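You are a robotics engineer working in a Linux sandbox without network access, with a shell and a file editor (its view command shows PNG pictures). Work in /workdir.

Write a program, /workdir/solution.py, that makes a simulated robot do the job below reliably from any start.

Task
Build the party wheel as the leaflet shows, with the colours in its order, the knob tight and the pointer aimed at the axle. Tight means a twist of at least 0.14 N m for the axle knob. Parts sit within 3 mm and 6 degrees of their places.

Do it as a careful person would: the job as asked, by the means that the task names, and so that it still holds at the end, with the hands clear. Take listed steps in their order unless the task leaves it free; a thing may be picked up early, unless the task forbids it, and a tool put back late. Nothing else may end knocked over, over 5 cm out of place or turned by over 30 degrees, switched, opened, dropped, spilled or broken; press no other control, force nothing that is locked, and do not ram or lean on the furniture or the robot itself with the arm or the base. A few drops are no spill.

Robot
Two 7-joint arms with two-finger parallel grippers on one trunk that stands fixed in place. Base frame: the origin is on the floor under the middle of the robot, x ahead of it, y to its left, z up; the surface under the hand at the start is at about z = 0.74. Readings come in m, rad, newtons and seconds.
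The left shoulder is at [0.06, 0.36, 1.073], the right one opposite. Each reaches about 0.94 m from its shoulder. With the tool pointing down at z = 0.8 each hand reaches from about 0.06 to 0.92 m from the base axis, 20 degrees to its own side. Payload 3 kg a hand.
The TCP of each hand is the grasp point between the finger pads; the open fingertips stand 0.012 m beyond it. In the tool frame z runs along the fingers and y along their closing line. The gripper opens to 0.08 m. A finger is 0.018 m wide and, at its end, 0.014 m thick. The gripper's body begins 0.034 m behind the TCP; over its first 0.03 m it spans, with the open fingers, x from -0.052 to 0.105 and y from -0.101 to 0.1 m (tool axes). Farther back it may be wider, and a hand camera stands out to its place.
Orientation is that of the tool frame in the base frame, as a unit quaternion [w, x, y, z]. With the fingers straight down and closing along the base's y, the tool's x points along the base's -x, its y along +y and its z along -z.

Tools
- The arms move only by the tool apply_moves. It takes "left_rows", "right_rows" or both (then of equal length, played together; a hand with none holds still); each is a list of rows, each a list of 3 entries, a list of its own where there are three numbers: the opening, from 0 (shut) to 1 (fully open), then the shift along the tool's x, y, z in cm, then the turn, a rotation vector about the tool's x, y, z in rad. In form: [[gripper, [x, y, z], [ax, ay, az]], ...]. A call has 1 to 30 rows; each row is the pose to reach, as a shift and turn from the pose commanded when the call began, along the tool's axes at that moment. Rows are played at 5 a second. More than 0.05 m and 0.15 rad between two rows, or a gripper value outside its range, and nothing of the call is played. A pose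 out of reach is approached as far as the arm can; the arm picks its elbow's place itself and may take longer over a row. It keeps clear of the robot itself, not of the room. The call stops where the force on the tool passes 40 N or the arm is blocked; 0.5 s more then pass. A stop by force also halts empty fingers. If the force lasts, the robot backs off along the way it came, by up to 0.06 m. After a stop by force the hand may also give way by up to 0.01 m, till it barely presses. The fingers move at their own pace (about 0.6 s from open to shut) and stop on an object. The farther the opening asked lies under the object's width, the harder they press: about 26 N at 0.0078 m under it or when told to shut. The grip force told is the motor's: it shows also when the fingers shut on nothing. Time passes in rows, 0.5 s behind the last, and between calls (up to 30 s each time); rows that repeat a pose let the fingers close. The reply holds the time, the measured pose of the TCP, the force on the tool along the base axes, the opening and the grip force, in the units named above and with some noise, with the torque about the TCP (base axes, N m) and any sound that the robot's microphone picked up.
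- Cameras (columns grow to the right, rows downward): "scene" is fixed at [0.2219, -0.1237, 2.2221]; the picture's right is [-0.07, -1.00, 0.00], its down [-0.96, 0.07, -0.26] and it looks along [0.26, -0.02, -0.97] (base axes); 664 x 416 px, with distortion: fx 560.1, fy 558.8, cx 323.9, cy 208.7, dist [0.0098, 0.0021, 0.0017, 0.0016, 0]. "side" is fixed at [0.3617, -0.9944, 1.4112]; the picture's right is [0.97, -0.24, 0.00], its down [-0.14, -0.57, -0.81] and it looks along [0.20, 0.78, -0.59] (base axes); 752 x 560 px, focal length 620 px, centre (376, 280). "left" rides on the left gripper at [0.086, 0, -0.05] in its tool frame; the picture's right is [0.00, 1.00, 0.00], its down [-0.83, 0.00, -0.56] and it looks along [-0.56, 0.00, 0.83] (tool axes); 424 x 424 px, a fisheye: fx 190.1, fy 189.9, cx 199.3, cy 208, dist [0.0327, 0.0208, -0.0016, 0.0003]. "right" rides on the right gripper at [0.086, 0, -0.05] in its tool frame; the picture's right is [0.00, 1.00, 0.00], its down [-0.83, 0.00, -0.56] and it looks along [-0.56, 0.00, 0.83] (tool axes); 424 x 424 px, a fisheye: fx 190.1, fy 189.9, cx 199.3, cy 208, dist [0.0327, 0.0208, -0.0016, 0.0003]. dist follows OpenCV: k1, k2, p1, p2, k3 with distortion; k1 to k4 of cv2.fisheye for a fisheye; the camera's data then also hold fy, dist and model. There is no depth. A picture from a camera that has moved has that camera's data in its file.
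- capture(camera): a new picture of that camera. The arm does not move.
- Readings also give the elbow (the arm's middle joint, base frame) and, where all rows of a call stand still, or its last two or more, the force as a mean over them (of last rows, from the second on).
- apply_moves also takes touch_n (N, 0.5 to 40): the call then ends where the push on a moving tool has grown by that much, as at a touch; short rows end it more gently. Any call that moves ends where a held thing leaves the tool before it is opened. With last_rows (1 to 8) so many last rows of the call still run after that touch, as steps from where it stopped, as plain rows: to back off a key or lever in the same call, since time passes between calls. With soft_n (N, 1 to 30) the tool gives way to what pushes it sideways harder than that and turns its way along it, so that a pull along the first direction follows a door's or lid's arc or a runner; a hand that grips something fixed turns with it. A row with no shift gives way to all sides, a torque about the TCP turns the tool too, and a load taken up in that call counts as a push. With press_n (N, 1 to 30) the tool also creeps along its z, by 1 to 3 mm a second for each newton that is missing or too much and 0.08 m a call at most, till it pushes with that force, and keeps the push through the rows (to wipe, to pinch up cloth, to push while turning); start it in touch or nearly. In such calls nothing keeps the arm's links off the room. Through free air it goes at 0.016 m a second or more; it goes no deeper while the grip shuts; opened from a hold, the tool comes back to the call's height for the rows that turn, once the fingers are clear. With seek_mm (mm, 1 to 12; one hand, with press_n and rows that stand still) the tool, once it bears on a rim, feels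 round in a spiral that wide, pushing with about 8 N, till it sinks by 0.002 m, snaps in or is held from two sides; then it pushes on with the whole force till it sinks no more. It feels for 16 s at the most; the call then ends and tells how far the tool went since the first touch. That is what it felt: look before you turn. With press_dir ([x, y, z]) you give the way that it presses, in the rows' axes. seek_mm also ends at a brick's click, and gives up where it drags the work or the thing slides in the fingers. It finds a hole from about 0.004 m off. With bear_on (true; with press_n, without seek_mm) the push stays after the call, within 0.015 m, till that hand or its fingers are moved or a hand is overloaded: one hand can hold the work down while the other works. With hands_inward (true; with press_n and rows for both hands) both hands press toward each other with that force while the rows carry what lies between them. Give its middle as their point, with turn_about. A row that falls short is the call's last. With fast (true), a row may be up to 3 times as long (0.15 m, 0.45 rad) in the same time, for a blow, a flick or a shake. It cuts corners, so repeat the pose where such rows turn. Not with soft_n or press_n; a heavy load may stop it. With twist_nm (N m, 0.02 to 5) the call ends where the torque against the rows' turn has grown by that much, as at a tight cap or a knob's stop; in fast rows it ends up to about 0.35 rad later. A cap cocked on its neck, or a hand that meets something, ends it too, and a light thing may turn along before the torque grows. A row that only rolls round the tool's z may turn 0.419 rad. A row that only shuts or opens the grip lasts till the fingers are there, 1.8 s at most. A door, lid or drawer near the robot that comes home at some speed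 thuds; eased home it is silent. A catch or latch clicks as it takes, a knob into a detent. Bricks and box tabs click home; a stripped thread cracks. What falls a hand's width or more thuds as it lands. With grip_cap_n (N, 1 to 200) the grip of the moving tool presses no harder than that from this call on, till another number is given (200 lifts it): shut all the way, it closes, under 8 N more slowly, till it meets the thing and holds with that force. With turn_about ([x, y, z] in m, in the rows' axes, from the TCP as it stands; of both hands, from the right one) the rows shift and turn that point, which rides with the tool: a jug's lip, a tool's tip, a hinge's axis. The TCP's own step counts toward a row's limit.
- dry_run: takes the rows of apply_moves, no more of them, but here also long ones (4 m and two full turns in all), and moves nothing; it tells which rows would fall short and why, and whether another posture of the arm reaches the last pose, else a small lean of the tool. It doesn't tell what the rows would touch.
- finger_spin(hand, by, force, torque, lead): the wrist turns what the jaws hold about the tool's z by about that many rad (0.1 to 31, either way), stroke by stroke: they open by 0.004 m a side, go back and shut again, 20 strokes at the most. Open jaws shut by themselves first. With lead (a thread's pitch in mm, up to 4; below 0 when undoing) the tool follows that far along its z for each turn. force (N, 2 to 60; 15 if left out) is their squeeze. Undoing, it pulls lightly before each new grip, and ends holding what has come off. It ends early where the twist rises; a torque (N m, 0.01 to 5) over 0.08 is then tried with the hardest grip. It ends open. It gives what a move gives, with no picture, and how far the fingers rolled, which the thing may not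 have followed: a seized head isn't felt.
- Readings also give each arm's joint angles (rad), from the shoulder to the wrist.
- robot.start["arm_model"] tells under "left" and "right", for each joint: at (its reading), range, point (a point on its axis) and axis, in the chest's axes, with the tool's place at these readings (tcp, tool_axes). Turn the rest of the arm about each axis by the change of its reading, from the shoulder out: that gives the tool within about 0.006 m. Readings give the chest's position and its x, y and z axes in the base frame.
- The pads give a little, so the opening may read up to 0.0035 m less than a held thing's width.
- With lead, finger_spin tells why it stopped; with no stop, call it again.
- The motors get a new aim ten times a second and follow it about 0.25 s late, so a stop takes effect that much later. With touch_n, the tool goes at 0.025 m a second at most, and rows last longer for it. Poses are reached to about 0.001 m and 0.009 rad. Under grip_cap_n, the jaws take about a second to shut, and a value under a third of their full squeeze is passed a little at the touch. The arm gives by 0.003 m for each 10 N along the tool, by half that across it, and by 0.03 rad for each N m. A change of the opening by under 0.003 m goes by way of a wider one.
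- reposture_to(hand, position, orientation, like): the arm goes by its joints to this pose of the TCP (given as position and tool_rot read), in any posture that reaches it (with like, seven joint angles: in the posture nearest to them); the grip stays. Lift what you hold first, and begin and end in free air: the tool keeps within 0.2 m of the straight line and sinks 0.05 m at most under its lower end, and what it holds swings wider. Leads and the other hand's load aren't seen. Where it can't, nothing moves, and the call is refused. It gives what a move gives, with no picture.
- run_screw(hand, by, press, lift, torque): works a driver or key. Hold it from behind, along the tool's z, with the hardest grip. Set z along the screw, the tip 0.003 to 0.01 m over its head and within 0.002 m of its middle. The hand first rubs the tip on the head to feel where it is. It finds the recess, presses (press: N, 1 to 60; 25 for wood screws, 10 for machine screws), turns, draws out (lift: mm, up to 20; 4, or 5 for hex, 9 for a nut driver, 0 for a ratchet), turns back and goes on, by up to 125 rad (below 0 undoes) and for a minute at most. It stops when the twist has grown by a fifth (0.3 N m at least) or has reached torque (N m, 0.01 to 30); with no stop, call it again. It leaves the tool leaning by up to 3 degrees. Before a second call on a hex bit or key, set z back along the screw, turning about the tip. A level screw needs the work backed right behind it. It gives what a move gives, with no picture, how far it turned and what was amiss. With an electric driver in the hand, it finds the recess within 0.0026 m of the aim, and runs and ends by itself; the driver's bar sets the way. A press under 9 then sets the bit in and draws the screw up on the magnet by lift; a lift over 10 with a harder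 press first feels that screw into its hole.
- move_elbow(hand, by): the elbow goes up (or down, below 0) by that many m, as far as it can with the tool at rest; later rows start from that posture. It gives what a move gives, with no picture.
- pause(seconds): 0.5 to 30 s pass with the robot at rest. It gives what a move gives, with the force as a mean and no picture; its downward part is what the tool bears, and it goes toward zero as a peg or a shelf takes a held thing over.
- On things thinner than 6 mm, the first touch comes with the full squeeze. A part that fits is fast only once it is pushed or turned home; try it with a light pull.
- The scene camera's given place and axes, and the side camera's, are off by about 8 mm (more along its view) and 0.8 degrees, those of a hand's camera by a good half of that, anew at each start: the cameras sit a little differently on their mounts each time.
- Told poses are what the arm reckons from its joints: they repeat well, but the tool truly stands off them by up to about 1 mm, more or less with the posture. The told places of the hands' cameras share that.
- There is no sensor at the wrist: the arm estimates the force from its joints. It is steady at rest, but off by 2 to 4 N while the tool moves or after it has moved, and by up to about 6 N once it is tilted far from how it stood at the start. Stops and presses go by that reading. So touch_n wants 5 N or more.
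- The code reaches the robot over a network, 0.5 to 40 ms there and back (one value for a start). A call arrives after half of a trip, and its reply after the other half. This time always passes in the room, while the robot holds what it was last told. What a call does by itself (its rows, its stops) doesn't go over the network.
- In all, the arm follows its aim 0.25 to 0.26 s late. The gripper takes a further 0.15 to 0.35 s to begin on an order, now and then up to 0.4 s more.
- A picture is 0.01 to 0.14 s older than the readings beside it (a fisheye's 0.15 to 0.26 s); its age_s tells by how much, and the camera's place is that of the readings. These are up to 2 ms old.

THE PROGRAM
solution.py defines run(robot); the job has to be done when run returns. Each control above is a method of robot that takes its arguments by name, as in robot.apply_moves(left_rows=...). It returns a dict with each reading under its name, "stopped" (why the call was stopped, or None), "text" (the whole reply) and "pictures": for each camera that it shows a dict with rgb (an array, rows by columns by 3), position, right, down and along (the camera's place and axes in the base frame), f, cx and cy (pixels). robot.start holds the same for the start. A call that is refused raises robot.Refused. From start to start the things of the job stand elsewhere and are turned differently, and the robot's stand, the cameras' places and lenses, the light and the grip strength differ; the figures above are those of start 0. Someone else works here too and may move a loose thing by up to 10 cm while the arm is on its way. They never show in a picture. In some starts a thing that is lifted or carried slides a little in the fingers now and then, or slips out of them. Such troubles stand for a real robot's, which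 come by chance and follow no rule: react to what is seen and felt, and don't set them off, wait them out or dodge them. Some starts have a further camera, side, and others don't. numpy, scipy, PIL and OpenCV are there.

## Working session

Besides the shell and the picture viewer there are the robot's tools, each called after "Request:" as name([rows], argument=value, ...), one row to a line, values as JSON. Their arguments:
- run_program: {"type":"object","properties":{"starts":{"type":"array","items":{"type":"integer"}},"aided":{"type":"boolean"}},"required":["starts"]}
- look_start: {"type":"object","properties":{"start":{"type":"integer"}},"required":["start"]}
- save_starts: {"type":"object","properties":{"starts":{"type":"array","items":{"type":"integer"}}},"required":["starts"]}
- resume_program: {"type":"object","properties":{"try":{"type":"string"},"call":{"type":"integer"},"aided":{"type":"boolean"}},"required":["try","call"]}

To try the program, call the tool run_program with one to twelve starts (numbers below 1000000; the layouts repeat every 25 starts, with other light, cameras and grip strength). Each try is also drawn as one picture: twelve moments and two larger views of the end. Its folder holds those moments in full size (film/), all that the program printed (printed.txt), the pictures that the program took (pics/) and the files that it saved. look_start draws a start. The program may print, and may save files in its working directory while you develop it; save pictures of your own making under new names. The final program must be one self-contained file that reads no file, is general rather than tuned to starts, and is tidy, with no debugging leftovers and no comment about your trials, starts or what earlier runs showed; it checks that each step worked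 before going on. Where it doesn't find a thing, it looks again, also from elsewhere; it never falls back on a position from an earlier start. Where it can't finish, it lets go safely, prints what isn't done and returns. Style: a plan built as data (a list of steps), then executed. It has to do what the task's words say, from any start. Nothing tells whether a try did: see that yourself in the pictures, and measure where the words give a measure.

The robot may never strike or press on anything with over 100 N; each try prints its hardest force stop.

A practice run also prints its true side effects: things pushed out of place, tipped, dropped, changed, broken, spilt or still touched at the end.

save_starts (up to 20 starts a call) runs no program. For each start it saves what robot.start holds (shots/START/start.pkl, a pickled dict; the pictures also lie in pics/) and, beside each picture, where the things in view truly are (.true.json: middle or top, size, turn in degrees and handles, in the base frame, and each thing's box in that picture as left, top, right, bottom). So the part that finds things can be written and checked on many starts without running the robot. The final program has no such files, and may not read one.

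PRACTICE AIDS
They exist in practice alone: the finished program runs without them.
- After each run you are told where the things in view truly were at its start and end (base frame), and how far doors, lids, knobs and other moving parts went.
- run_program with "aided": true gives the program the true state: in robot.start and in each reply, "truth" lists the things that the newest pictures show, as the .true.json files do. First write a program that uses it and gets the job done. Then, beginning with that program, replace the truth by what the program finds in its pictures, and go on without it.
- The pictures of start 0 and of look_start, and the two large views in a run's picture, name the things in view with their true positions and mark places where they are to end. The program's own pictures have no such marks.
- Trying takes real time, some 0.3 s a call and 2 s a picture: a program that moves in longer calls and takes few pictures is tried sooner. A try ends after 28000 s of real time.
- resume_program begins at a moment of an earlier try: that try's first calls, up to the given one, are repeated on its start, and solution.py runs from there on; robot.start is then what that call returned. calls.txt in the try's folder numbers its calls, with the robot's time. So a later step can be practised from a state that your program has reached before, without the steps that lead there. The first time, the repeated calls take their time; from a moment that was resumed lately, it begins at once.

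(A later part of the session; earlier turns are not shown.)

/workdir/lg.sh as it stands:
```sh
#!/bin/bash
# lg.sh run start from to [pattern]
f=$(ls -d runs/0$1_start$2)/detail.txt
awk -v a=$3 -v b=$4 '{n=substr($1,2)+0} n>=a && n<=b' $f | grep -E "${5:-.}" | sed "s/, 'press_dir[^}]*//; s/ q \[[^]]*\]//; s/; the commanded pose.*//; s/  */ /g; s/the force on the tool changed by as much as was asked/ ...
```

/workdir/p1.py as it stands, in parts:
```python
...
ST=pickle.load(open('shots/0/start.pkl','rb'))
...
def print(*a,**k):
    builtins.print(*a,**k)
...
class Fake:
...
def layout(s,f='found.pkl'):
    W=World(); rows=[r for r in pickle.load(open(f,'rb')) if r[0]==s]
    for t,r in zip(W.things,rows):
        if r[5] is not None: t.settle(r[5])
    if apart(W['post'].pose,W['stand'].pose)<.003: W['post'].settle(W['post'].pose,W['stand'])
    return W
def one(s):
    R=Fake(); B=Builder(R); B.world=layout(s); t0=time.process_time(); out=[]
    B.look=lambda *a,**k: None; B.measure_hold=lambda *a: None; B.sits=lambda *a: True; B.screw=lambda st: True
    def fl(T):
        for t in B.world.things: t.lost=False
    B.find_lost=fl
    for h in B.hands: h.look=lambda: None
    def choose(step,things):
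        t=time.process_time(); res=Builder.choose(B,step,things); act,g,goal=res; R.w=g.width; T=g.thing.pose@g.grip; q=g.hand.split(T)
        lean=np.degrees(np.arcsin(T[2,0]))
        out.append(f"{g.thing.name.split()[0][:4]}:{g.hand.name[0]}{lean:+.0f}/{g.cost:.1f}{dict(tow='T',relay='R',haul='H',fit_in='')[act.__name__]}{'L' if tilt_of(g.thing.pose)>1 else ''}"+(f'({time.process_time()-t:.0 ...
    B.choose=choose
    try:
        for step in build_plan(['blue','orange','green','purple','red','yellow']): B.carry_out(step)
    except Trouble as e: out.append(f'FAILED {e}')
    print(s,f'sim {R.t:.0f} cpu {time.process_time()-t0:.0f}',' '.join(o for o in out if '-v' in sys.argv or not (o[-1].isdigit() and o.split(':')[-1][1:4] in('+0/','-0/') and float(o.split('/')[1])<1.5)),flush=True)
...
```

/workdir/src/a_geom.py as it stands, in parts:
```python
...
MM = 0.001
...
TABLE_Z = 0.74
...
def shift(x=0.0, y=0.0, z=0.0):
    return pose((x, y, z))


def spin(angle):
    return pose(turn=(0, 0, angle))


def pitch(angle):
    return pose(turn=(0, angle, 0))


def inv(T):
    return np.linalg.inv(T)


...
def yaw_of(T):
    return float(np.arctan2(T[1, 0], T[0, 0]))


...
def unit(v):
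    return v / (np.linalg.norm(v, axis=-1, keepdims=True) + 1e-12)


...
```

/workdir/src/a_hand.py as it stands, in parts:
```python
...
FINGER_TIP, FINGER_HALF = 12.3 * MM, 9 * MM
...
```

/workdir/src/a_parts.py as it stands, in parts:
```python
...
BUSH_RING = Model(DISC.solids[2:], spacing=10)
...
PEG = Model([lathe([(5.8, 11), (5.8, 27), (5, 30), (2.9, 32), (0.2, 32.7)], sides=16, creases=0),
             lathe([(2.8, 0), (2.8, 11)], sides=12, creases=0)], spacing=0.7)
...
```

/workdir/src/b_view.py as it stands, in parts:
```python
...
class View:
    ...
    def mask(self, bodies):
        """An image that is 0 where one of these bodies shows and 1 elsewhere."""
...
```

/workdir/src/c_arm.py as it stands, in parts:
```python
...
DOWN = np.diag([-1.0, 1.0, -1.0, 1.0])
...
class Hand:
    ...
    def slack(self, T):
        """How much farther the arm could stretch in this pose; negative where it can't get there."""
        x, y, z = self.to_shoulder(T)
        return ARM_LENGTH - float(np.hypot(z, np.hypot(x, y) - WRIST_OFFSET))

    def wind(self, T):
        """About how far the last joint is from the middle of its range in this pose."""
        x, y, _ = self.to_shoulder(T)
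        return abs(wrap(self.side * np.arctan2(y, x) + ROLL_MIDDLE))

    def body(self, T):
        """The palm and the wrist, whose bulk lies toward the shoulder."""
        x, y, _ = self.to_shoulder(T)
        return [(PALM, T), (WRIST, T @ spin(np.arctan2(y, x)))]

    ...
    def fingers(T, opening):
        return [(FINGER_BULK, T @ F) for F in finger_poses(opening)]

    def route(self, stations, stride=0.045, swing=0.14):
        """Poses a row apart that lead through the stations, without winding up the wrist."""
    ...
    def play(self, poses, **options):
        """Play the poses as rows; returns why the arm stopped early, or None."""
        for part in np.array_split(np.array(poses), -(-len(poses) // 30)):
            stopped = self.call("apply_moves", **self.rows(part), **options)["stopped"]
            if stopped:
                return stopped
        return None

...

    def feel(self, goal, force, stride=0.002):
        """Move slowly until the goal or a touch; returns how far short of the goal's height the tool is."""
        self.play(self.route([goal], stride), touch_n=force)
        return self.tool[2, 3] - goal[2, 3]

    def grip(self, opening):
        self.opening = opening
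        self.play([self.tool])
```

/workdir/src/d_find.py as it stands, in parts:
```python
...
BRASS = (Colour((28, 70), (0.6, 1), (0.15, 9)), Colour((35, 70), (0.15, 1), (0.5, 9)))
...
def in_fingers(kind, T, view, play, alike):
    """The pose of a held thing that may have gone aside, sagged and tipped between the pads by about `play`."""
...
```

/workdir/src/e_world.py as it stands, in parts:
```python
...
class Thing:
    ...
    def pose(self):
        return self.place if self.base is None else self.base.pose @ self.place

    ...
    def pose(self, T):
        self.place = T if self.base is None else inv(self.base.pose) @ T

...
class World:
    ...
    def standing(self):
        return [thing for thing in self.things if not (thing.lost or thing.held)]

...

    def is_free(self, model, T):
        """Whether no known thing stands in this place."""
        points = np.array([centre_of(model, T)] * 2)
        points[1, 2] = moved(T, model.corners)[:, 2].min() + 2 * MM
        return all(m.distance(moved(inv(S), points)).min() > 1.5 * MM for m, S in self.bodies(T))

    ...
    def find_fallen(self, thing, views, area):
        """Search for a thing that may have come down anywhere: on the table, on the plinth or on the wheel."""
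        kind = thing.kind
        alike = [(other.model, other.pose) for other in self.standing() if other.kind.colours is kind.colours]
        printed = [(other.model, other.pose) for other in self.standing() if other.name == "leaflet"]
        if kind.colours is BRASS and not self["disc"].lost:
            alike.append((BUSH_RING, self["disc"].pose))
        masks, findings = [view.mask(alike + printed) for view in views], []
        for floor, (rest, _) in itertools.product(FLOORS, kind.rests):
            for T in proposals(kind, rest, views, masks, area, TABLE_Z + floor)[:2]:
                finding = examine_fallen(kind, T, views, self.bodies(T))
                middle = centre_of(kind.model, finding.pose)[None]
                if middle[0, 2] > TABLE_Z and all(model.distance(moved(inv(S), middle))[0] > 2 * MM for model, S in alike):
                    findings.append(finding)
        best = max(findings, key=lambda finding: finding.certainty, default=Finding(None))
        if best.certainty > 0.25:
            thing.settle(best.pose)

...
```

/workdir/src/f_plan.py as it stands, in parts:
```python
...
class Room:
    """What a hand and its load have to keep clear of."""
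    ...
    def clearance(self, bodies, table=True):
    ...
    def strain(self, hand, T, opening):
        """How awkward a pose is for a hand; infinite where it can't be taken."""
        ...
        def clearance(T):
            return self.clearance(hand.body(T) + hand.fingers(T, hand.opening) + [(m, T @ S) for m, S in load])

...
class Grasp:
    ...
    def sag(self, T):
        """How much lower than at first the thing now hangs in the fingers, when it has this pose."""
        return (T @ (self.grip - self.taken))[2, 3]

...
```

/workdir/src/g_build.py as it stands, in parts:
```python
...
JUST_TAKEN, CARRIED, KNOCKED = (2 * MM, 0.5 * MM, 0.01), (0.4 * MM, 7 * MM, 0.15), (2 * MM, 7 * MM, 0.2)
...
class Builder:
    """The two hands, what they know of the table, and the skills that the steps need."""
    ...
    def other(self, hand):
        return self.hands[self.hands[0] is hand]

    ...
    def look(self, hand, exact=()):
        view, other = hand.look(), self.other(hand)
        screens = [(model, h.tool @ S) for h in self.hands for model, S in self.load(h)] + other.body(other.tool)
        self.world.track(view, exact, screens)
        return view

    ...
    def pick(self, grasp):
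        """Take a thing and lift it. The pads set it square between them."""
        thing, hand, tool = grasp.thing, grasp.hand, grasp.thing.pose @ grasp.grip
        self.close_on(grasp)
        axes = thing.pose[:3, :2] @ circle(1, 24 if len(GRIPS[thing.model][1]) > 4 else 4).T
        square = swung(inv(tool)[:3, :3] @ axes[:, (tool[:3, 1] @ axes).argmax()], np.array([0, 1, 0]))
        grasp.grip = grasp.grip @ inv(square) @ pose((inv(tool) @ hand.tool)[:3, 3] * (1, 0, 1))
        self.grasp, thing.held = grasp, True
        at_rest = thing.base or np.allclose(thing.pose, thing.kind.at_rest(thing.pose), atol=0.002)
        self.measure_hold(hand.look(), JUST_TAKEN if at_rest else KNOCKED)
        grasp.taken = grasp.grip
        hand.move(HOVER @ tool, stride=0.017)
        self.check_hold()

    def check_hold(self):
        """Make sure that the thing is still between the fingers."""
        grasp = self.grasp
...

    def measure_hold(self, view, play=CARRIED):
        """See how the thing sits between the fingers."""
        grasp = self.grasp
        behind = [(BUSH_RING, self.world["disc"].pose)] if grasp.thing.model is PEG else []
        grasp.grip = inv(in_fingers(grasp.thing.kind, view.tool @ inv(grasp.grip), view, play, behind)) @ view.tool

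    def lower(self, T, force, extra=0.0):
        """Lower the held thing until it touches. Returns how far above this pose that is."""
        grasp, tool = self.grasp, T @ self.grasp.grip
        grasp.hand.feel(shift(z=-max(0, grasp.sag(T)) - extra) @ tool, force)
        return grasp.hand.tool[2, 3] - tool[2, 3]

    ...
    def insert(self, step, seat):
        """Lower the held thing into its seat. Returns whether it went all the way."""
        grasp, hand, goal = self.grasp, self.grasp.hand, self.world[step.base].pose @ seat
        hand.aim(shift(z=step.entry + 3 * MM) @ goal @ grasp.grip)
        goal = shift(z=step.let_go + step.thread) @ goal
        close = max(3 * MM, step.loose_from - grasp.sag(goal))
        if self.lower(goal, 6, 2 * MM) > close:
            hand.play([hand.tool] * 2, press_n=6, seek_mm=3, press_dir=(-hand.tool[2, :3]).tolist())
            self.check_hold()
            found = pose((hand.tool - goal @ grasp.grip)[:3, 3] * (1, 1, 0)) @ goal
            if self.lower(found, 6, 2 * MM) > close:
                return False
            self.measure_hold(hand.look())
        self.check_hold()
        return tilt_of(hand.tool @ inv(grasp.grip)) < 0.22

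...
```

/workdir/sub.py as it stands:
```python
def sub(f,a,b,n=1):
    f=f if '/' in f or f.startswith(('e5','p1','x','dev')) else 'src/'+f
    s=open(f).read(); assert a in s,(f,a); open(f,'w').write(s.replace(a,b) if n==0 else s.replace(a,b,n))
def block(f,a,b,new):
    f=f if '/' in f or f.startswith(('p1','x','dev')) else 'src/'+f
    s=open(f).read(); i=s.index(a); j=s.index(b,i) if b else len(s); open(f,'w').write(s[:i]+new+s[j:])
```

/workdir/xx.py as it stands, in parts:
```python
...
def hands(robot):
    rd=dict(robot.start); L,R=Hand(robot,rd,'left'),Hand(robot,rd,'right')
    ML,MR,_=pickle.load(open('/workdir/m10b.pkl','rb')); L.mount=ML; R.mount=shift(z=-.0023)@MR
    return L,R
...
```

```bash
cd /workdir && W=220 ./lg.sh 21 149 178 236; W=220 ./lg.sh 21 149 23 32; W=220 ./lg.sh 21 130 338 346; W=220 cat runs/018_start112/detail.txt | cut -c1-260 | tail -30; cat xtow.py
```

```text
[178 344s] look right disc s-1.00 d0.2/-0.1 err[0.2 0.2 0. ] tilt 0
[178 344s] SITS green wedge True 0.60/1.1 0.58/1.2 err[-0. -0.6 -0.1] tilt 0
[178 344s] CHOOSE tow red wedge right at [ 941.8 -352. 0. ] lean 35 roll 184 cost 3.6 slack 0.007 to [ 878.2 -415.7]
[178 344s] PRINT tow red wedge
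[179 352s] r 27 [ 934.9 -421.1 73.1] F [ 0. 1.8 -1. ] w 79.4 
[180 352s] look right red wedge s0.52 d0.4/1.1 err[-0.5 -0.3 -0.1] tilt 0
[181 354s] r 4 [ 935.7 -419.6 29.8] F [ 0.3 1.8 -0.4] w 79.4 
[182 356s] r 6 {'touch_n': 6} [ 936.8 -421. 22.1] F [-1.7 1.4 3.5] w 79.4 
[183 360s] r 18 {'press_n': 8} [ 876. -482.3 15.4] F [6.7 7.4 8.9] w 79.6 
[184 361s] r 4 [ 873.6 -484.9 58.7] F [ 0.3 0.6 -1.4] w 79.4 
[185 368s] r 29 [ 817.9 -390.7 200. ] F [ 0.3 -0.8 -0.8] w 79.4 
[186 368s] look right 
[186 368s] PRINT found red wedge [ 928.9 -365.1 0. ] tilt 0 err[-0.1 -0.1 -0.1] tilt 0
[186 368s] CHOOSE tow red wedge right at [ 928.9 -365.1 0. ] lean 35 roll 170 cost 2.2 slack 0.029 to [ 865.3 -428.8]
[186 368s] PRINT tow red wedge
[187 377s] r 30 [ 909.8 -431.5 72.1] F [ 0.9 1.1 -0.5] w 79.4 
[188 377s] look right red wedge s0.56 d0.3/0.2 err[-0.2 0.1 -0.1] tilt 0
[189 379s] r 4 [ 910.2 -431. 30.1] F [ 0.7 0.7 -0.1] w 79.4 
[190 381s] r 6 {'touch_n': 6} [ 909.8 -431.7 22.6] F [0.3 0.7 1.5] w 79.6 row 6: TOUCH
[191 386s] r 19 {'press_n': 8} [ 848.5 -494.3 16.1] F [5. 6. 8.1] w 79.9 
[192 387s] r 4 [ 846.9 -495.8 61. ] F [-0.1 1.3 -0.2] w 79.4 
[193 393s] r 27 [ 820.1 -414. 199.4] F [ 0.1 -0.3 -0.8] w 79.4 
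[194 393s] look right 
[194 393s] PRINT found red wedge [ 914.1 -382.1 0. ] tilt 0 err[-0.9 -0.1 -0.1] tilt 0
[194 393s] CHOOSE tow red wedge right at [ 914.1 -382.1 0. ] lean 25 roll 156 cost 1.7 slack 0.033 to [ 830.9 -416.5]
[194 393s] PRINT tow red wedge
[195 401s] r 24 [ 885. -444.3 71.5] F [0.2 0.4 0.6] w 79.4 
[196 401s] look right red wedge s0.60 d1.0/0.7 err[-1.2 0.9 -0.1] tilt 0
[197 403s] r 4 [ 885.3 -444.7 30.5] F [ 0.1 1.3 -0.5] w 79.4 
[198 405s] r 6 {'touch_n': 6} [ 885.7 -444. 22.2] F [-0.8 2. 5. ] w 79.4 
[199 409s] r 19 {'press_n': 8} [ 804.2 -478.5 15.5] F [6.8 0.8 6.2] w 79.4 
[200 411s] r 4 [ 802.7 -479.1 62.1] F [ 2.3 1.1 -0.3] w 79.4 
[201 416s] r 24 [ 803. -413.3 198.7] F [ 0.3 -0.3 0.1] w 79.4 
[202 416s] look right 
[202 416s] PRINT found red wedge [ 883.2 -393.3 0. ] tilt 0 err[ 0.2 0.7 -0.1] tilt 0
[202 416s] CHOOSE tow red wedge right at [ 883.2 -393.3 0. ] lean 0 roll 94 cost 0.9 slack 0.030 to [ 800. -427.8]
[202 416s] PRINT tow red wedge
[203 422s] r 13 [ 827.2 -413.2 70.2] F [-0.5 1.2 0.3] w 79.4 
[204 422s] look right red wedge s0.62 d2.0/0.4 err[ 1.5 2.1 -0.1] tilt 0
[205 424s] r 4 [ 829.6 -412.4 33.8] F [-4.2 0.7 10.6] w 79.0 
[206 425s] r 9 {'touch_n': 6} [ 830.7 -412.7 33.2] F [-0.6 0. 1.8] w 79.6 row 4: TOUCH
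[206 425s] PRINT wedges into the disc: the finger met something on its way to the red wedge
[207 427s] r 4 [ 830.8 -412.5 83.3] F [ 0.8 -0.3 0.3] w 79.4 
[207 427s] CHOOSE tow red wedge right at [ 884.5 -391.9 0. ] lean 0 roll 94 cost 0.9 slack 0.029 to [ 801.4 -426.3]
[207 427s] PRINT tow red wedge
[208 430s] r 2 [ 829.1 -411.9 68.8] F [ 0.6 -0.9 -0.4] w 79.4 
[209 430s] look right red wedge s0.60 d2.1/0.4 err[ 0. -0.3 -0.1] tilt 0
[210 432s] r 4 [ 830.9 -414.1 33.3] F [-3.3 0.3 10.4] w 79.0 
[211 433s] r 9 {'touch_n': 6} [ 831.8 -414.3 32.8] F [ 0.5 -0.8 1.9] w 79.6 row 4: TOUCH
[211 433s] PRINT wedges into the disc: the finger met something on its way to the red wedge
[212 434s] r 4 [ 831.9 -414.4 82.3] F [ 0.3 -0.1 -1.4] w 79.4 
[212 434s] CHOOSE tow red wedge right at [ 886. -393.3 0. ] lean 15 roll 126 cost 1.0 slack 0.042 to [ 802.9 -427.8]
[212 434s] PRINT tow red wedge
[213 438s] r 7 [ 839. -442. 71.2] F [-0.3 -0.1 0.9] w 79.4 
[214 438s] look right red wedge s0.65 d1.4/0.7 err[ 0.5 -0.4 -0.1] tilt 0
[215 440s] r 4 [ 840.8 -442.5 28.5] F [ 0.8 -0.1 0.7] w 79.4 
[216 442s] r 6 {'touch_n': 6} [ 841.4 -442.5 21.3] F [0.2 0.1 3.6] w 79.4 
[217 446s] r 19 {'press_n': 8} [ 757.3 -476.1 14.4] F [3.7 1.1 6.5] w 79.2 
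[218 447s] r 4 [ 756.2 -477.7 60.6] F [ 1.1 -1.1 0. ] w 79.4 
[219 452s] r 19 [ 774.1 -423.4 200.3] F [-0.3 -0.6 -0.6] w 79.4 
[220 452s] look right 
[220 452s] PRINT found red wedge [ 843.3 -412.6 0. ] tilt 0 err[ 0.3 0.4 -0.1] tilt 0
[220 452s] CHOOSE fit_in red wedge right at [ 843.3 -412.6 0. ] lean 0 roll 79 cost 1.0 slack 0.015 to [ 519.8 -118. ]
[221 456s] r 12 [ 842.6 -415.4 71. ] F [-0.2 -0.2 -0.2] w 22.9 
[222 456s] look right red wedge s0.71 d0.6/0.8 err[ 0.8 0.7 -0.1] tilt 0
[223 458s] r 2 [ 843.2 -413.5 56.4] F [ 1.3 0.3 -0.5] w 22.9 
[224 460s] r 7 {'touch_n': 10} [ 843.6 -414.5 22.9] F [0.4 0.4 0.3] w 22.9 
[225 461s] r 1 [ 843.7 -414.6 22.7] F [ 0.6 0.3 -0.1] w 9.2 
[226 461s] hold red wedge J [-0. 0. -0.3] [-0. -0.1 -0.2] err[0.1 0.5 0.1] tilt 0 vs 0
[227 463s] r 4 [ 843.8 -414.3 72.1] F [ 1.6 -1. 0.5] w 9.2 
[228 466s] r 13 [ 519. -118.8 121.8] F [-0.2 0.2 -0.9] w 9.2 
[229 466s] look right disc s-1.00 d0.6/0.1 err[ 0.7 -0. 0. ] tilt 0
[229 466s] hold red wedge C [ 0.1 -0.1 0. ] [0. 0.3 0.1] err[ 1.2 -0.5 -0.2] tilt 0 vs 0
[230 470s] r 11 {'touch_n': 8} [ 521.4 -117.8 70.5] F [0.6 0. 1. ] w 9.2 
[231 470s] look right disc s-1.00 d0.6/-0.4 err[1.3 0.1 0. ] tilt 0
[231 470s] hold red wedge C [ 0.2 0.1 -0. ] [0. 0.2 0.3] err[ 0.4 -0.5 -0.6] tilt 0 vs 0
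[232 473s] r 2 [ 518.9 -118.6 70. ] F [ 1.4 -0.4 0.7] w 9.2 
[233 475s] r 7 {'touch_n': 6} [ 519.4 -118.7 59.4] F [-0.3 -0.9 5.6] w 9.2 
[233 475s] insert True
[234 476s] r 1 [ 519.3 -118.7 59.5] F [ 0.7 -0.8 0.8] w 23.1 
[235 478s] r 4 [ 519.2 -118.7 107. ] F [ 0.2 -0.6 -0.5] w 23.1 
[236 478s] look right disc s-1.00 d0.5/-0.0 err[0.8 0.1 0. ] tilt 0
[236 478s] SITS red wedge True 0.52/1.0 0.52/1.1 err[-0.5 -0.3 -0.1] tilt 0
[236 478s] CHOOSE fit_in peg right at [ 683.5 -167.9 0. ] lean 0 roll 43 cost 0.1 slack 0.146 to [456.5 -36.6]
[23 61s] r 7 [ 439.9 -620.4 289.9] F [-0.4 -1.6 0.4] w 80.1 
[23 61s] CHOOSE tow ring left at [922.1 180.5 0. ] lean 35 roll 172 cost 3.0 slack 0.013 to [838.9 214.9]
[23 61s] PRINT tow ring
[24 65s] l 16 [702. 334.4 175.4] F [-1.1 1.9 0.4] w 80.1 
[25 69s] l 15 [922.3 242.8 75.7] F [-1.5 -0.3 0. ] w 80.1 
[26 69s] look left ring s0.74 d1.4/0.0 err[-0.1 0.8 0. ] tilt 0
[27 70s] l 4 [922.3 243.7 32.8] F [-0.2 0.9 0.3] w 80.1 
[28 73s] l 6 {'touch_n': 6} [922.5 243.8 25. ] F [-0.4 2.1 1.3] w 80.1 row 6: TOUCH
[29 77s] l 18 {'press_n': 8} [840.7 276.5 24.8] F [1.6 0.6 6.1] w 80.1 
[30 78s] l 4 [839.4 275.9 69.5] F [0.3 0.5 0.5] w 80.1 
[31 84s] l 27 [790.9 219.3 200.6] F [-1.3 1.1 1.4] w 80.1 
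[32 84s] look left 
[32 84s] PRINT found ring [840.8 213.6 0. ] tilt 0 err[ 0.8 -0.4 0. ] tilt 0
[32 84s] CHOOSE fit_in ring left at [840.8 213.6 0. ] lean 15 roll 169 cost 1.2 slack 0.048 to [ 472. -127.8]
[338 759s] look right disc s-1.00 d0.1/-0.1 err[ 0.5 -1. 0. ] tilt 0
[338 759s] SITS post True 0.38/0.7 0.38/0.8 
[338 759s] CHOOSE tow pointer right at [ 923.8 -359.9 0. ] lean -15 roll 43 cost 1.2 slack 0.033 to [ 833.8 -359.9]
[338 759s] PRINT tow pointer
[339 764s] r 13 [ 859.7 -330. 73.9] F [ 0. -1. 2.1] w 80.0 
[340 764s] look right pointer s0.57 d1.2/0.6 
[341 766s] r 4 [ 858.2 -329.9 32.2] F [ 0.9 -2. 0. ] w 80.0 
[342 768s] r 6 {'touch_n': 6} [ 859.4 -330.1 22.9] F [ 2.2 -2.4 4.2] w 80.0 
[343 772s] r 18 {'press_n': 8} [ 771.7 -330.8 22.6] F [ 1.9 -1.5 8.3] w 80.0 
[344 774s] r 4 [ 770.2 -330.6 67.6] F [-0.6 -0.9 1.7] w 80.0 
[345 776s] r 9 [ 805.3 -359.7 200.5] F [ 0.6 -1.6 -0.3] w 80.0 
[346 776s] look right 
[346 776s] PRINT found pointer [ 837.8 -364.8 0. ] tilt 0 
[346 776s] CHOOSE fit_in pointer right at [ 837.8 -364.8 0. ] lean 0 roll 8 cost 0.7 slack 0.021 to [712.9 -62.3]
[1 3s]      r 12  [ 439.3 -620.2  289.8] F [ 1.3  0.3 -1. ] w 79.9 q [ -9 -13 -25 139  -7  54 -29] 
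[2 5s]      l 6  [499.6 130.2 200.3] F [-1.3 -0.2 -1.1] w 79.9 q [ 14   3  14 137  -1  41  28] 
[4 7s]      l 7  [760.1 129.6 199.5] F [-0.1 -0.4 -0.5] w 79.9 q [12 42  9 76 -6 63 21] 
[6 10s]      l 7  [779.2 380.1 199.8] F [-0.3 -1.6 -1.2] w 79.9 q [-5 38  5 83 -3 59  1] 
[8 12s]      l 8  [499.7 381.1 200.3] F [-1.1 -1.5 -0.6] w 79.9 q [ -8  -6   5 147   1  39  -3] 
[10 14s]      l 4  [450.1 439.7 290.4] F [-0.8  0.7 -1.1] w 79.9 q [-11 -23   0 149   0  54 -12] 
[11 18s]      r 13  [ 501.1 -130.2  198.4] F [ 1.1  0.7 -1.4] w 79.9 q [ 16   3  12 137  -1  40  28] 
[13 20s]      r 7  [ 759.9 -131.5  198.5] F [1.7 0.3 0.7] w 79.9 q [13 42  7 76 -5 62 21] 
[15 22s]      r 7  [ 780.8 -380.1  200.3] F [ 0.9 -0.8  0.6] w 79.9 q [-4 38  3 82 -2 60  0] 
[17 25s]      r 7  [ 740.4 -630.2  199.8] F [1.9 0.5 0.4] w 79.9 q [-21  40   0  78   0  61 -22] 
[19 27s]      r 7  [ 499.7 -630.   199.7] F [0.9 1.1 0.6] w 79.9 q [-28   5  -4 133   1  41 -32] 
[21 30s]      r 7  [ 498.9 -379.2  201.4] F [ 0.7 -1.7 -0.8] w 79.9 q [-12  -6  10 148   2  39  -4] 
[22 30s] ready ['blue', 'orange', 'green', 'purple', 'red', 'yellow'] [('left', array([ 1.6, -0.6,  9.7]), [-0.08, 0.16, 0.24]), ('right', array([ 4.1,  3.8, -7.9]), [-0.03, 0.12, 0.12])] lost []
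[23 62s]      r 7  [ 441.4 -621.6  290.4] F [-0.2  1.5 -1.1] w 79.9 q [-25 -12  -9 138  -3  54 -32] 
[23 62s] PRINT TOW peg cost 3.3 lean 45 slack 0.025 wind 2.28 [935.4 279.5] to [852.3 314. ]
[24 66s]      l 16  [708.1 381.5 187.9] F [-1.  -1.3 -0.1] w 79.9 q [ -5  21   3 123  -2  13 -99] 
[25 69s]      l 15  [933.1 326.3  96.4] F [0.3 0.2 1.2] w 79.9 q [  -5   69    8   61  -35    6 -152] 
[26 69s]   look left peg s0.29 d3.1/0.0 err[-1.7  2.1  0.3] tilt 0; peg s0.47 d1.4/0.0 err[-0.3  0.8  0.3] tilt 0
[27 72s]      l 4  [932.4 328.2  56.7] F [-1.3  0.3 -0.3] w 79.9 q [  -5   75    7   56  -35    5 -152] 
[28 74s]      l 6 {'touch_n': 6} [932.6 327.7  47.8] F [-1.3  0.5 -0.1] w 79.9 q [  -4   77    7   54  -35    5 -152] stopped in row 6 (left hand): the force on the tool changed by as much as was asked; the commanded pose now lies on the row's line, as far alo
[29 78s]      l 18 {'press_n': 8, 'press_dir': [-0.7074474996751524, -0.004459903845191936, 0.7067518266414786]} [849.9 360.5  21.6] F [ 1.4 -0.8  3.1] w 79.9 q [   4   65  -12   83  -36  -16 -138] 
[30 79s]      l 4  [849.  361.1  70.5] F [ 0.2 -0.3 -0.3] w 79.9 q [   2   58  -10   88  -39  -14 -138] 
[31 86s]      l 29  [814.6 300.1 199.6] F [-0.6  0.1 -1. ] w 79.9 q [ 14  47 -14  68  11  66  -4] 
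[32 86s]   look left peg s0.00 d18.7/168.2 err[-0.6  1.3 -0.2] tilt 90
[33 91s]      l 13  [814.7 301.1 200.9] F [ 0.3 -0.5 -0.4] w 79.9 q [  5  46   0  69   0  65 -91] 
[34 91s]   look left ring s0.02 d0.0/0.0 LOST err[-0.2 -0.9  0. ] tilt 0; peg s0.36 d4.3/0.0 err[-3.5 -3.9  0.3] tilt 0; peg s0.41 d3.8/0.0 err[-3.  -2.   0.3] tilt 0
[34 91s] PRINT    now [942.8 306.2 745.8] 90.0 err[-1.1  0.8 -0.2] tilt 90
[34 91s] PRINT The party wheel is built.
[35 98s]      l 15  [449.9 438.9 290.5] F [-0.2 -0.8 -1. ] w 79.9 q [  0 -24 -11 149  -6  54  -7] 
[35 98s] PRINT cpu 42
_bp=build_plan
def build_plan(order):
    P=_bp(order); return P
_co=Builder.carry_out
def carry_out(self,step):
    things=[t for t in self.world.things if t.name in step.seats and t.pose[0,3]>0.84]
    for t in things:
        if grasps(t,t.pose,self.hands,self.room(t)): continue
        try:
            for cost,g,goal in self.tows(step,t)[:8]:
                if self.can_carry(g,goal):
                    T=t.pose@g.grip
                    print('TOW',t.name,'cost %.1f lean %.0f slack %.3f wind %.2f'%(cost,np.degrees(np.arcsin(T[2,0])),g.hand.slack(T),g.hand.wind(T)),1000*t.pose[:2,3],'to',1000*goal[:2,3])
                    if self.approach(g):
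                        self.tow(g); self.find_lost([t]); print('   now',1000*t.pose[:3,3],np.degrees(tilt_of(t.pose)),verr(t))
                    else: print('no approach')
                    break
        except Trouble as e: print('trouble',e); self.recover()
Builder.carry_out=carry_out
```

```bash
cd /workdir && grep -n "def evidence" -A 18 src/d_find.py && grep -n "behind\|alike" src/*.py && cat p5.py p6.py p7.py | head -120
```

```text
154:def evidence(kind, T, view, offsets, screens, alike, sideways=1.0):
155-    """How well edges and colour bear out a pose moved by each offset, and the share of the edges that counts.
156-
157-    Edges in front of the bodies that look `alike` don't count, upright ones in the picture only by `sideways`.
158-    """
159-    camera = inv(view.camera)
160-    sight = Sight(view, kind.model, camera @ T, [(model, camera @ S) for model, S in view.fingers() + screens], 200)
161-    at, normals = sight.lines(camera @ T)
162-    outside, coloured = view.mask([(kind.model, T)]), kind.coloured(view.hsv).astype(np.float32)
163-    outward = sample(outside, at + 3 * normals) - sample(outside, at - 3 * normals)
164-    at = view.lens(moved(camera @ T, sight.points) + (offsets @ camera[:3, :3].T)[:, None])
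165-    contrast = outward * (sample(coloured, at - 2 * normals) - sample(coloured, at + 2 * normals))
166-    weight = sight.weight * (sideways + (1 - sideways) * np.abs(normals[:, 1]))
167-    counts = sample(view.mask(alike), at) * weight / (weight.sum() + 1e-9)
168-    return (counts * (sight.agreement(at, normals) + 0.4 * contrast)).sum(1), counts.sum(1)
169-
170-
171-def in_fingers(kind, T, view, play, alike):
172-    """The pose of a held thing that may have gone aside, sagged and tipped between the pads by about `play`."""
src/a_geom.py:113:        """Which of the points lie behind this body, seen from the eye."""
src/d_find.py:154:def evidence(kind, T, view, offsets, screens, alike, sideways=1.0):
src/d_find.py:157:    Edges in front of the bodies that look `alike` don't count, upright ones in the picture only by `sideways`.
src/d_find.py:167:    counts = sample(view.mask(alike), at) * weight / (weight.sum() + 1e-9)
src/d_find.py:171:def in_fingers(kind, T, view, play, alike):
src/d_find.py:179:        support, _ = evidence(kind, tipped, view, offsets, [], alike, 0.13)
src/e_world.py:90:        alike = [(other.model, other.pose) for other in self.standing() if other.kind.colours is kind.colours]
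src/e_world.py:93:            alike.append((BUSH_RING, self["disc"].pose))
src/e_world.py:94:        masks, findings = [view.mask(alike + printed) for view in views], []
src/e_world.py:99:                if middle[0, 2] > TABLE_Z and all(model.distance(moved(inv(S), middle))[0] > 2 * MM for model, S in alike):
src/g_build.py:302:        behind = [(BUSH_RING, self.world["disc"].pose)] if grasp.thing.model is PEG else []
src/g_build.py:303:        grasp.grip = inv(in_fingers(grasp.thing.kind, view.tool @ inv(grasp.grip), view, play, behind)) @ view.tool
from p1 import *
def q7(h,T):
    back=(h.shoulder-(T[:3,3]-WRIST_TO_TOOL*T[:3,2]))@T[:3,:3]
    return np.radians(45)+wrap(-h.side*np.arctan2(back[1],back[0])-np.radians(45))
def body(h,T):
    back=(h.shoulder-(T[:3,3]-WRIST_TO_TOOL*T[:3,2]))@T[:3,:3]
    return [(PALM,T),(WRIST,T@spin(np.arctan2(back[1],back[0])))]
def one(a):
    s,name=a
    R=Fake(); B=Builder(R); W=B.world=layout(s)
    c=[t for t in W.things if t.name==name]; t=max(c,key=lambda t:t.pose[0,3]); T=t.pose; room=B.room(t)
    point,widths=GRIPS[t.model]; point=moved(T,np.array(point)*MM); h=B.hands[int(point[1]<0)]; out=[]
    w=min(widths.values())*MM
    for yaw in range(0,360,5):
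      skew=min((wrap(yaw-np.degrees(yaw_of(T))-k,360) for k in widths),key=abs) if len(widths)<6 else 0
      for lean in range(-30,61,5):
        for side,off in itertools.product((0,-10,10,-20,20),(0,-1,1)):
            O=spin(np.radians(yaw))@DOWN@pose(turn=(np.radians(side),0,0))@pitch(np.radians(lean))
            low=min(moved(F,m.corners)[:,2].min() for m,F in h.fingers(O,w+PLAY))
            if side and off: continue
            tool=shift(point[0],point[1],max(point[2]-FINGER_TIP,TABLE_Z+1.5*MM)-low)@O@shift(y=off*((0.08-w)/2-.005))
            sl=h.slack(tool); r=q7(h,tool)
            if sl<0.005 or not -115<np.degrees(r)<205: continue
            b=room.clearance(body(h,tool))
            if b>3*MM: out.append(((abs(side),abs(off)),round(abs(skew)),side,lean,round(np.degrees(r)),round(np.degrees(h.split(tool)[5])),round(sl*1e3),round(b*1e3)))
    txt=f'{s} {name} {len(out)}\n'
    for sd in sorted({x[0] for x in out}):
        o=[x for x in out if x[0]==sd]
        if o: txt+=f'   side,off {sd}: n {len(o)} least skew {min(o,key=lambda x:(x[1],-min(x[6],x[7])))[1:]} roomiest {max([x for x in o if x[1]<50] or o,key=lambda x:min(x[6],x[7]))[1:]}\n'
    print(txt,end='',flush=True)
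from multiprocessing import Pool
print('skew side lean q7 roll slack body')
Pool(2).map(one,[(105,'pointer'),(108,'green wedge'),(111,'pointer'),(112,'peg'),(118,'pointer'),(123,'pointer'),(124,'ring'),(124,'red wedge')],1)
from p1 import *
def q7(h,T):
    back=(h.shoulder-(T[:3,3]-WRIST_TO_TOOL*T[:3,2]))@T[:3,:3]
    return np.radians(45)+wrap(-h.side*np.arctan2(back[1],back[0])-np.radians(45))
def body(h,T):
    back=(h.shoulder-(T[:3,3]-WRIST_TO_TOOL*T[:3,2]))@T[:3,:3]
    return [(PALM,T),(WRIST,T@spin(np.arctan2(back[1],back[0])))]
def one(a):
    s,name=a
    R=Fake(); B=Builder(R); W=B.world=layout(s)
    c=[t for t in W.things if t.name==name]; t=max(c,key=lambda t:t.pose[0,3]); T=t.pose; room=B.room(t)
    h=B.hands[int(T[1,3]<0)]; out=[]
    C=t.model.solids[0].corners; top=C[C[:,2]>C[:,2].max()-1e-4]; mid=top.mean(0)
    if len(top)>12: top=top[np.argsort(np.arctan2(*(top-mid)[:,:2].T))][::len(top)//8]
    pts=moved(T,np.r_[[mid],mid+0.62*(top-mid)])
    for yaw,lean,(side,op,f) in itertools.product(range(0,360,15),(-26,-15,0,15,25,35,45,55),[(0,.08,0),(0,.08,1),(0,0,0),(-18,0,2),(18,0,2),(-15,.08,2),(15,.08,2),(-35,.08,2),(35,.08,2)]):
        O=spin(np.radians(yaw))@DOWN@pose(turn=(np.radians(side),0,0))@pitch(np.radians(lean))
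        P=[moved(F,m.corners) for m,F in h.fingers(O,op)]; P=np.concatenate(P) if f==2 or op==0 else P[f]
        tip=P[P[:,2]<P[:,2].min()+1e-4].mean(0)
        for k,p in enumerate(pts):
            tool=pose(p-tip)@O; sl=h.slack(tool); r=q7(h,tool)
            if sl<0.005 or not -105<np.degrees(r)<195: continue
            b=min(room.clearance(body(h,tool)),room.clearance(h.fingers(tool,op),False))
            if b>3*MM: out.append(((abs(side),op),k,side,lean,round(np.degrees(r)),round(np.degrees(h.split(tool)[5])),round(sl*1e3),round(b*1e3)))
    txt=f'{s} {name} {len(out)}\n'
    for sd in sorted({x[0] for x in out}):
        o=[x for x in out if x[0]==sd]
        txt+=f'   side,open {sd}: n {len(o)} roomiest {max(o,key=lambda x:min(x[6],x[7]))[1:]}\n'
    print(txt,end='',flush=True)
from multiprocessing import Pool
print('pt side lean q7 roll slack body')
Pool(2).map(one,[(105,'pointer'),(108,'green wedge'),(111,'pointer'),(112,'peg'),(118,'pointer'),(123,'pointer'),(124,'ring'),(124,'red wedge')],1)
from p1 import *
R=Fake(); B=Builder(R); W=B.world=layout(124); t=W['red wedge']; room=B.room(t); h=B.hands[1]
print(len(touches(t,B.hands,room)))
C=moved(t.pose,t.model.solids[0].corners); top=C[C[:,2]>C[:,2].max()-1e-4]; print(top.mean(0),t.pose[:3,3])
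own=Room([(t.model,t.pose)]); out=[]
for f in (.62,.75):
 for spot in top.mean(0)+f*(top-top.mean(0)):
  for turn,lean,side in itertools.product(np.radians(np.arange(0,360,5)),np.radians([-30,-26,35,45,55]),(1,-1)):
    tip = shift(-FINGER_HALF * np.sign(lean), side * (FULL_WIDTH / 2 + 7 * MM), FINGER_TIP)
    tool = pose(spot) @ spin(turn) @ DOWN @ pitch(lean) @ inv(tip)
    if h.slack(tool)>.005 and h.wind(tool)<2.8:
        b=room.clearance(h.body(tool))
        if b>.003: out.append((f,*((spot-t.pose[:3,3])[:2]*1e3),np.degrees(turn),np.degrees(lean),side,h.slack(tool)*1e3,h.wind(tool),b*1e3,tool[2,2],room.clearance(h.fingers(tool,.08),False)*1e3,own.clearance(h.fingers(shift(z=.002)@tool,.08))*1e3,room.strain(h,tool,.08)))
print(np.array(sorted(out,key=lambda o:-min(o[6],o[8])))[:25].round(2))
```

```bash
cd /workdir && python - <<'E'
from sub import sub, block
sub('e_world.py','''    def is_free(self, model, T):''','''    def alike(self, thing):
        """The bodies that have a thing's colour and could be taken for it."""
        bodies = [(other.model, other.pose) for other in self.standing()
                  if other is not thing and other.kind.colours is thing.kind.colours]
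        return bodies + ([(BUSH_RING, self["disc"].pose)] if thing.kind.colours is BRASS and not self["disc"].lost else [])

    def is_free(self, model, T):''')
block('e_world.py','''        kind = thing.kind
        alike = [''','''        masks, findings = [view.mask(alike''','''        kind, alike = thing.kind, self.alike(thing)
        printed = [(other.model, other.pose) for other in self.standing() if other.name == "leaflet"]
''')
block('g_build.py','    def measure_hold(','    def lower(','''    def measure_hold(self, view, play=CARRIED):
        """See how the thing sits between the fingers. Returns how far its foot is from where it was thought to be."""
        thing, before = self.grasp.thing, view.tool @ inv(self.grasp.grip)
        now = in_fingers(thing.kind, before, view, play, self.world.alike(thing) if thing.model is PEG else [])
        self.grasp.grip = inv(now) @ view.tool
        return np.linalg.norm((now - before)[:3, 3])

''')
sub('g_build.py','''                self.check_hold()
                self.measure_hold(self.look(hand, wheel))
                return seat
''','''                self.check_hold()
                if self.measure_hold(self.look(hand, wheel)) < 2 * MM:
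                    return seat
''')
sub('g_build.py','''        close = max(3 * MM, step.loose_from - grasp.sag(goal))
        if self.lower(goal, 6, 2 * MM) > close:''','''        if self.lower(goal, 6, 2 * MM) > 3 * MM:''')
sub('g_build.py','''            if self.lower(found, 6, 2 * MM) > close:''','''            if self.lower(found, 6, 2 * MM) > max(3 * MM, step.loose_from - grasp.sag(goal)):''')
block('c_arm.py','    def feel(','    def grip(','''    def feel(self, goal, force, stride=0.002):
        """Move slowly until the goal or a touch that comes again. Returns how far above the goal the tool then is."""
        short = np.inf
        for _ in range(4):
            stopped = self.play(self.route([goal], stride), touch_n=force)
            before, short = short, self.tool[2, 3] - goal[2, 3]
            if not stopped or short < 2.5 * MM or before - short < MM:
                break
        return short

''')
sub('p1.py',"B.measure_hold=lambda *a: None;","B.measure_hold=lambda *a: 0;")
E
cat > p8.py <<'E'
from p1 import *
print([ (np.round(r,2)) for r in ST['arm_model']['left']['range']])
R=Fake(); B=Builder(R); W=B.world=layout(112)
for t in W.things: print(t.name,1000*t.pose[:3,3],np.degrees(yaw_of(t.pose)).round())
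t=max([t for t in W.things if t.name=='peg'],key=lambda t:t.pose[0,3]); h=B.hands[0]
for others in (True,False):
  room=Room([(o.model,o.pose) for o in W.standing() if o is not t and (others or o.name in('leaflet','rack'))]); out=[]
  for yaw,lean in itertools.product(range(0,360,5),range(-30,56,5)):
    l=np.radians(lean); depth=FINGER_TIP*np.cos(l)+FINGER_HALF*abs(np.sin(l))
    tool=shift(*t.pose[:2,3],TABLE_Z+0.0147+depth)@spin(np.radians(yaw))@DOWN@pitch(l)
    sl,wi=h.slack(tool),h.wind(tool)
    if sl<0 or wi>3.1: continue
    b=room.clearance(h.body(tool)); f=room.clearance(h.fingers(tool,.0256),False)
    if b>-.005: out.append((yaw,lean,sl*1e3,wi,b*1e3,f*1e3,tool[2,2],tool[:2,2]@unit(tool[:2,3]-h.shoulder[:2]),room.strain(h,tool,.0256)))
  print(np.array(sorted(out,key=lambda o:-min(o[2],o[4],(2.9-o[3])*50)))[:14].round(2))
E
OMP_NUM_THREADS=1 python p8.py
```

```text
[array([-2.86,  2.86]), array([-1.73,  1.73]), array([-2.86,  2.86]), array([0.1 , 3.04]), array([-2.86,  2.86]), array([-0.58,  3.12]), array([-3.65,  2.08])]
leaflet [843.189   2.484 740.   ] -2.0
plinth [553.118 -59.117 740.   ] -90.0
disc [582.599 269.873 740.   ] 26.0
rack [778.706 238.092 740.   ] 0.0
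red wedge [ 672.974 -247.334  740.   ] -85.0
orange wedge [ 516.3   -504.871  740.   ] 2.0
yellow wedge [ 437.769 -318.885  740.   ] -149.0
green wedge [ 778.295 -557.369  740.   ] 169.0
blue wedge [ 607.033 -400.553  740.   ] -89.0
purple wedge [ 613.43  -548.137  740.   ] 100.0
stand [ 787.236 -182.632  740.   ] 62.0
pointer [ 855.269 -383.341  740.   ] 73.0
knob [ 749.595 -101.728  740.   ] 0.0
washer [ 412.82  -112.181  740.   ] 0.0
ring [719.127  84.586 740.   ] 0.0
post [ 787.236 -182.632  745.   ] 62.0
peg [749.357   5.782 740.   ] 0.0
peg [597.674 104.295 740.   ] 0.0
peg [835.294 275.255 740.   ] 0.0
peg [680.957 140.571 740.   ] 0.0
peg [901.58  390.974 740.   ] 0.0
peg [934.443 281.789 740.   ] 0.0
[[140.    55.     9.26   2.67   6.74  30.    -0.57   0.67    inf]
 [145.    55.    12.59   2.76   6.51  30.    -0.57   0.71    inf]
 [140.    50.     7.33   2.79   7.75  30.    -0.64   0.63    inf]
 [135.    50.     2.57   2.7    8.28  30.    -0.64   0.59    inf]
 [135.    55.     4.52   2.6    1.88  30.    -0.57   0.63    inf]
 [145.    50.    10.89   2.89   6.51  30.    -0.64   0.66    inf]
 [140.    45.     4.42   2.89  11.62  30.    -0.71   0.58    inf]
 [150.    55.    14.57   2.87  -0.52  30.    -0.57   0.74    inf]
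 [155.    40.     9.39   2.96  -1.64  30.    -0.77   0.6     inf]
 [140.    40.     0.37   2.97  12.96  30.    -0.77   0.53    inf]
 [160.    50.    15.35   2.98  -3.34  30.    -0.64   0.74    inf]
 [155.    35.     4.23   2.89  -4.45  30.    -0.82   0.54    inf]
 [145.    45.     8.15   2.99   6.51  30.    -0.71   0.61    inf]
 [150.    50.    13.32   3.     0.4   30.    -0.64   0.69    inf]]
[[140.    55.     9.26   2.67  11.93  30.    -0.57   0.67    inf]
 [145.    55.    12.59   2.76  11.93  30.    -0.57   0.71    inf]
 [140.    50.     7.33   2.79  18.21  30.    -0.64   0.63    inf]
 [135.    55.     4.52   2.6   11.93  30.    -0.57   0.63    inf]
 [135.    50.     2.57   2.7   18.21  30.    -0.64   0.59    inf]
 [150.    55.    14.57   2.87   9.81  30.    -0.57   0.74    inf]
 [145.    50.    10.89   2.89  13.59  30.    -0.64   0.66    inf]
 [140.    45.     4.42   2.89  16.66  30.    -0.71   0.58    inf]
 [155.    40.     9.39   2.96  -1.64  30.    -0.77   0.6     inf]
 [140.    40.     0.37   2.97  14.12  30.    -0.77   0.53    inf]
 [160.    50.    15.35   2.98  -3.34  30.    -0.64   0.74    inf]
 [155.    35.     4.23   2.89  -4.45  30.    -0.82   0.54    inf]
 [145.    45.     8.15   2.99  11.33  30.    -0.71   0.61    inf]
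 [155.    55.    15.31   3.     3.76  30.    -0.57   0.77    inf]]
```

```bash
cd /workdir && cat > p8.py <<'E'
from p1 import *
def one(a):
  s,name=a
  R=Fake(); B=Builder(R); W=B.world=layout(s)
  t=max([t for t in W.things if t.name==name],key=lambda t:t.pose[0,3]); h=B.hands[int(t.pose[1,3]<0)]
  room=Room([(o.model,o.pose) for o in W.standing() if o is not t]); out=[]
  for yaw,lean,side in itertools.product(range(0,360,5),(-26,-15,0,15,25,35,45),(-25,-20,-12,0,12,20,25)):
    l=np.radians(lean); depth=FINGER_TIP*np.cos(l)+FINGER_HALF*abs(np.sin(l))
    tool=shift(*t.pose[:2,3],TABLE_Z+0.0147+depth)@spin(np.radians(yaw))@DOWN@pose(turn=(np.radians(side),0,0))@pitch(l)
    sl,wi=h.slack(tool),h.wind(tool)
    if sl<0 or wi>2.8: continue
    b=room.clearance(h.body(tool)); f=room.clearance(h.fingers(tool,.0256))
    if b>0: out.append((yaw,lean,side,sl*1e3,wi,b*1e3,f*1e3,tool[2,2],tool[:2,2]@unit(tool[:2,3]-h.shoulder[:2]),room.strain(h,tool,.0256)))
  for sd in (12,20,25):
    print(s,sd); print(np.array(sorted([o for o in out if abs(o[2])==sd],key=lambda o:(o[-1],-min(o[3],o[5],(2.9-o[4])*50))))[:8].round(2))
one((112,'peg'))
E
OMP_NUM_THREADS=1 python p8.py
```

```text
112 12
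[[135.    45.    12.    10.     2.72   7.1    9.35  -0.69   0.64    inf]
 [130.    45.    12.     6.66   2.61   2.44   9.35  -0.69   0.6     inf]]
112 20
[[310.   -26.   -20.     3.8    0.17   5.44   6.27  -0.84   0.53    inf]
 [305.   -26.   -20.     2.56   0.29   6.18   6.27  -0.84   0.52    inf]
 [315.   -26.   -20.     4.52   0.04   1.87   6.27  -0.84   0.53    inf]]
112 25
[[310.   -26.   -25.     8.42   0.14   3.16   4.57  -0.81   0.58   3.56]
 [305.   -26.   -25.     7.82   0.28   2.     4.57  -0.81   0.57    inf]]
```

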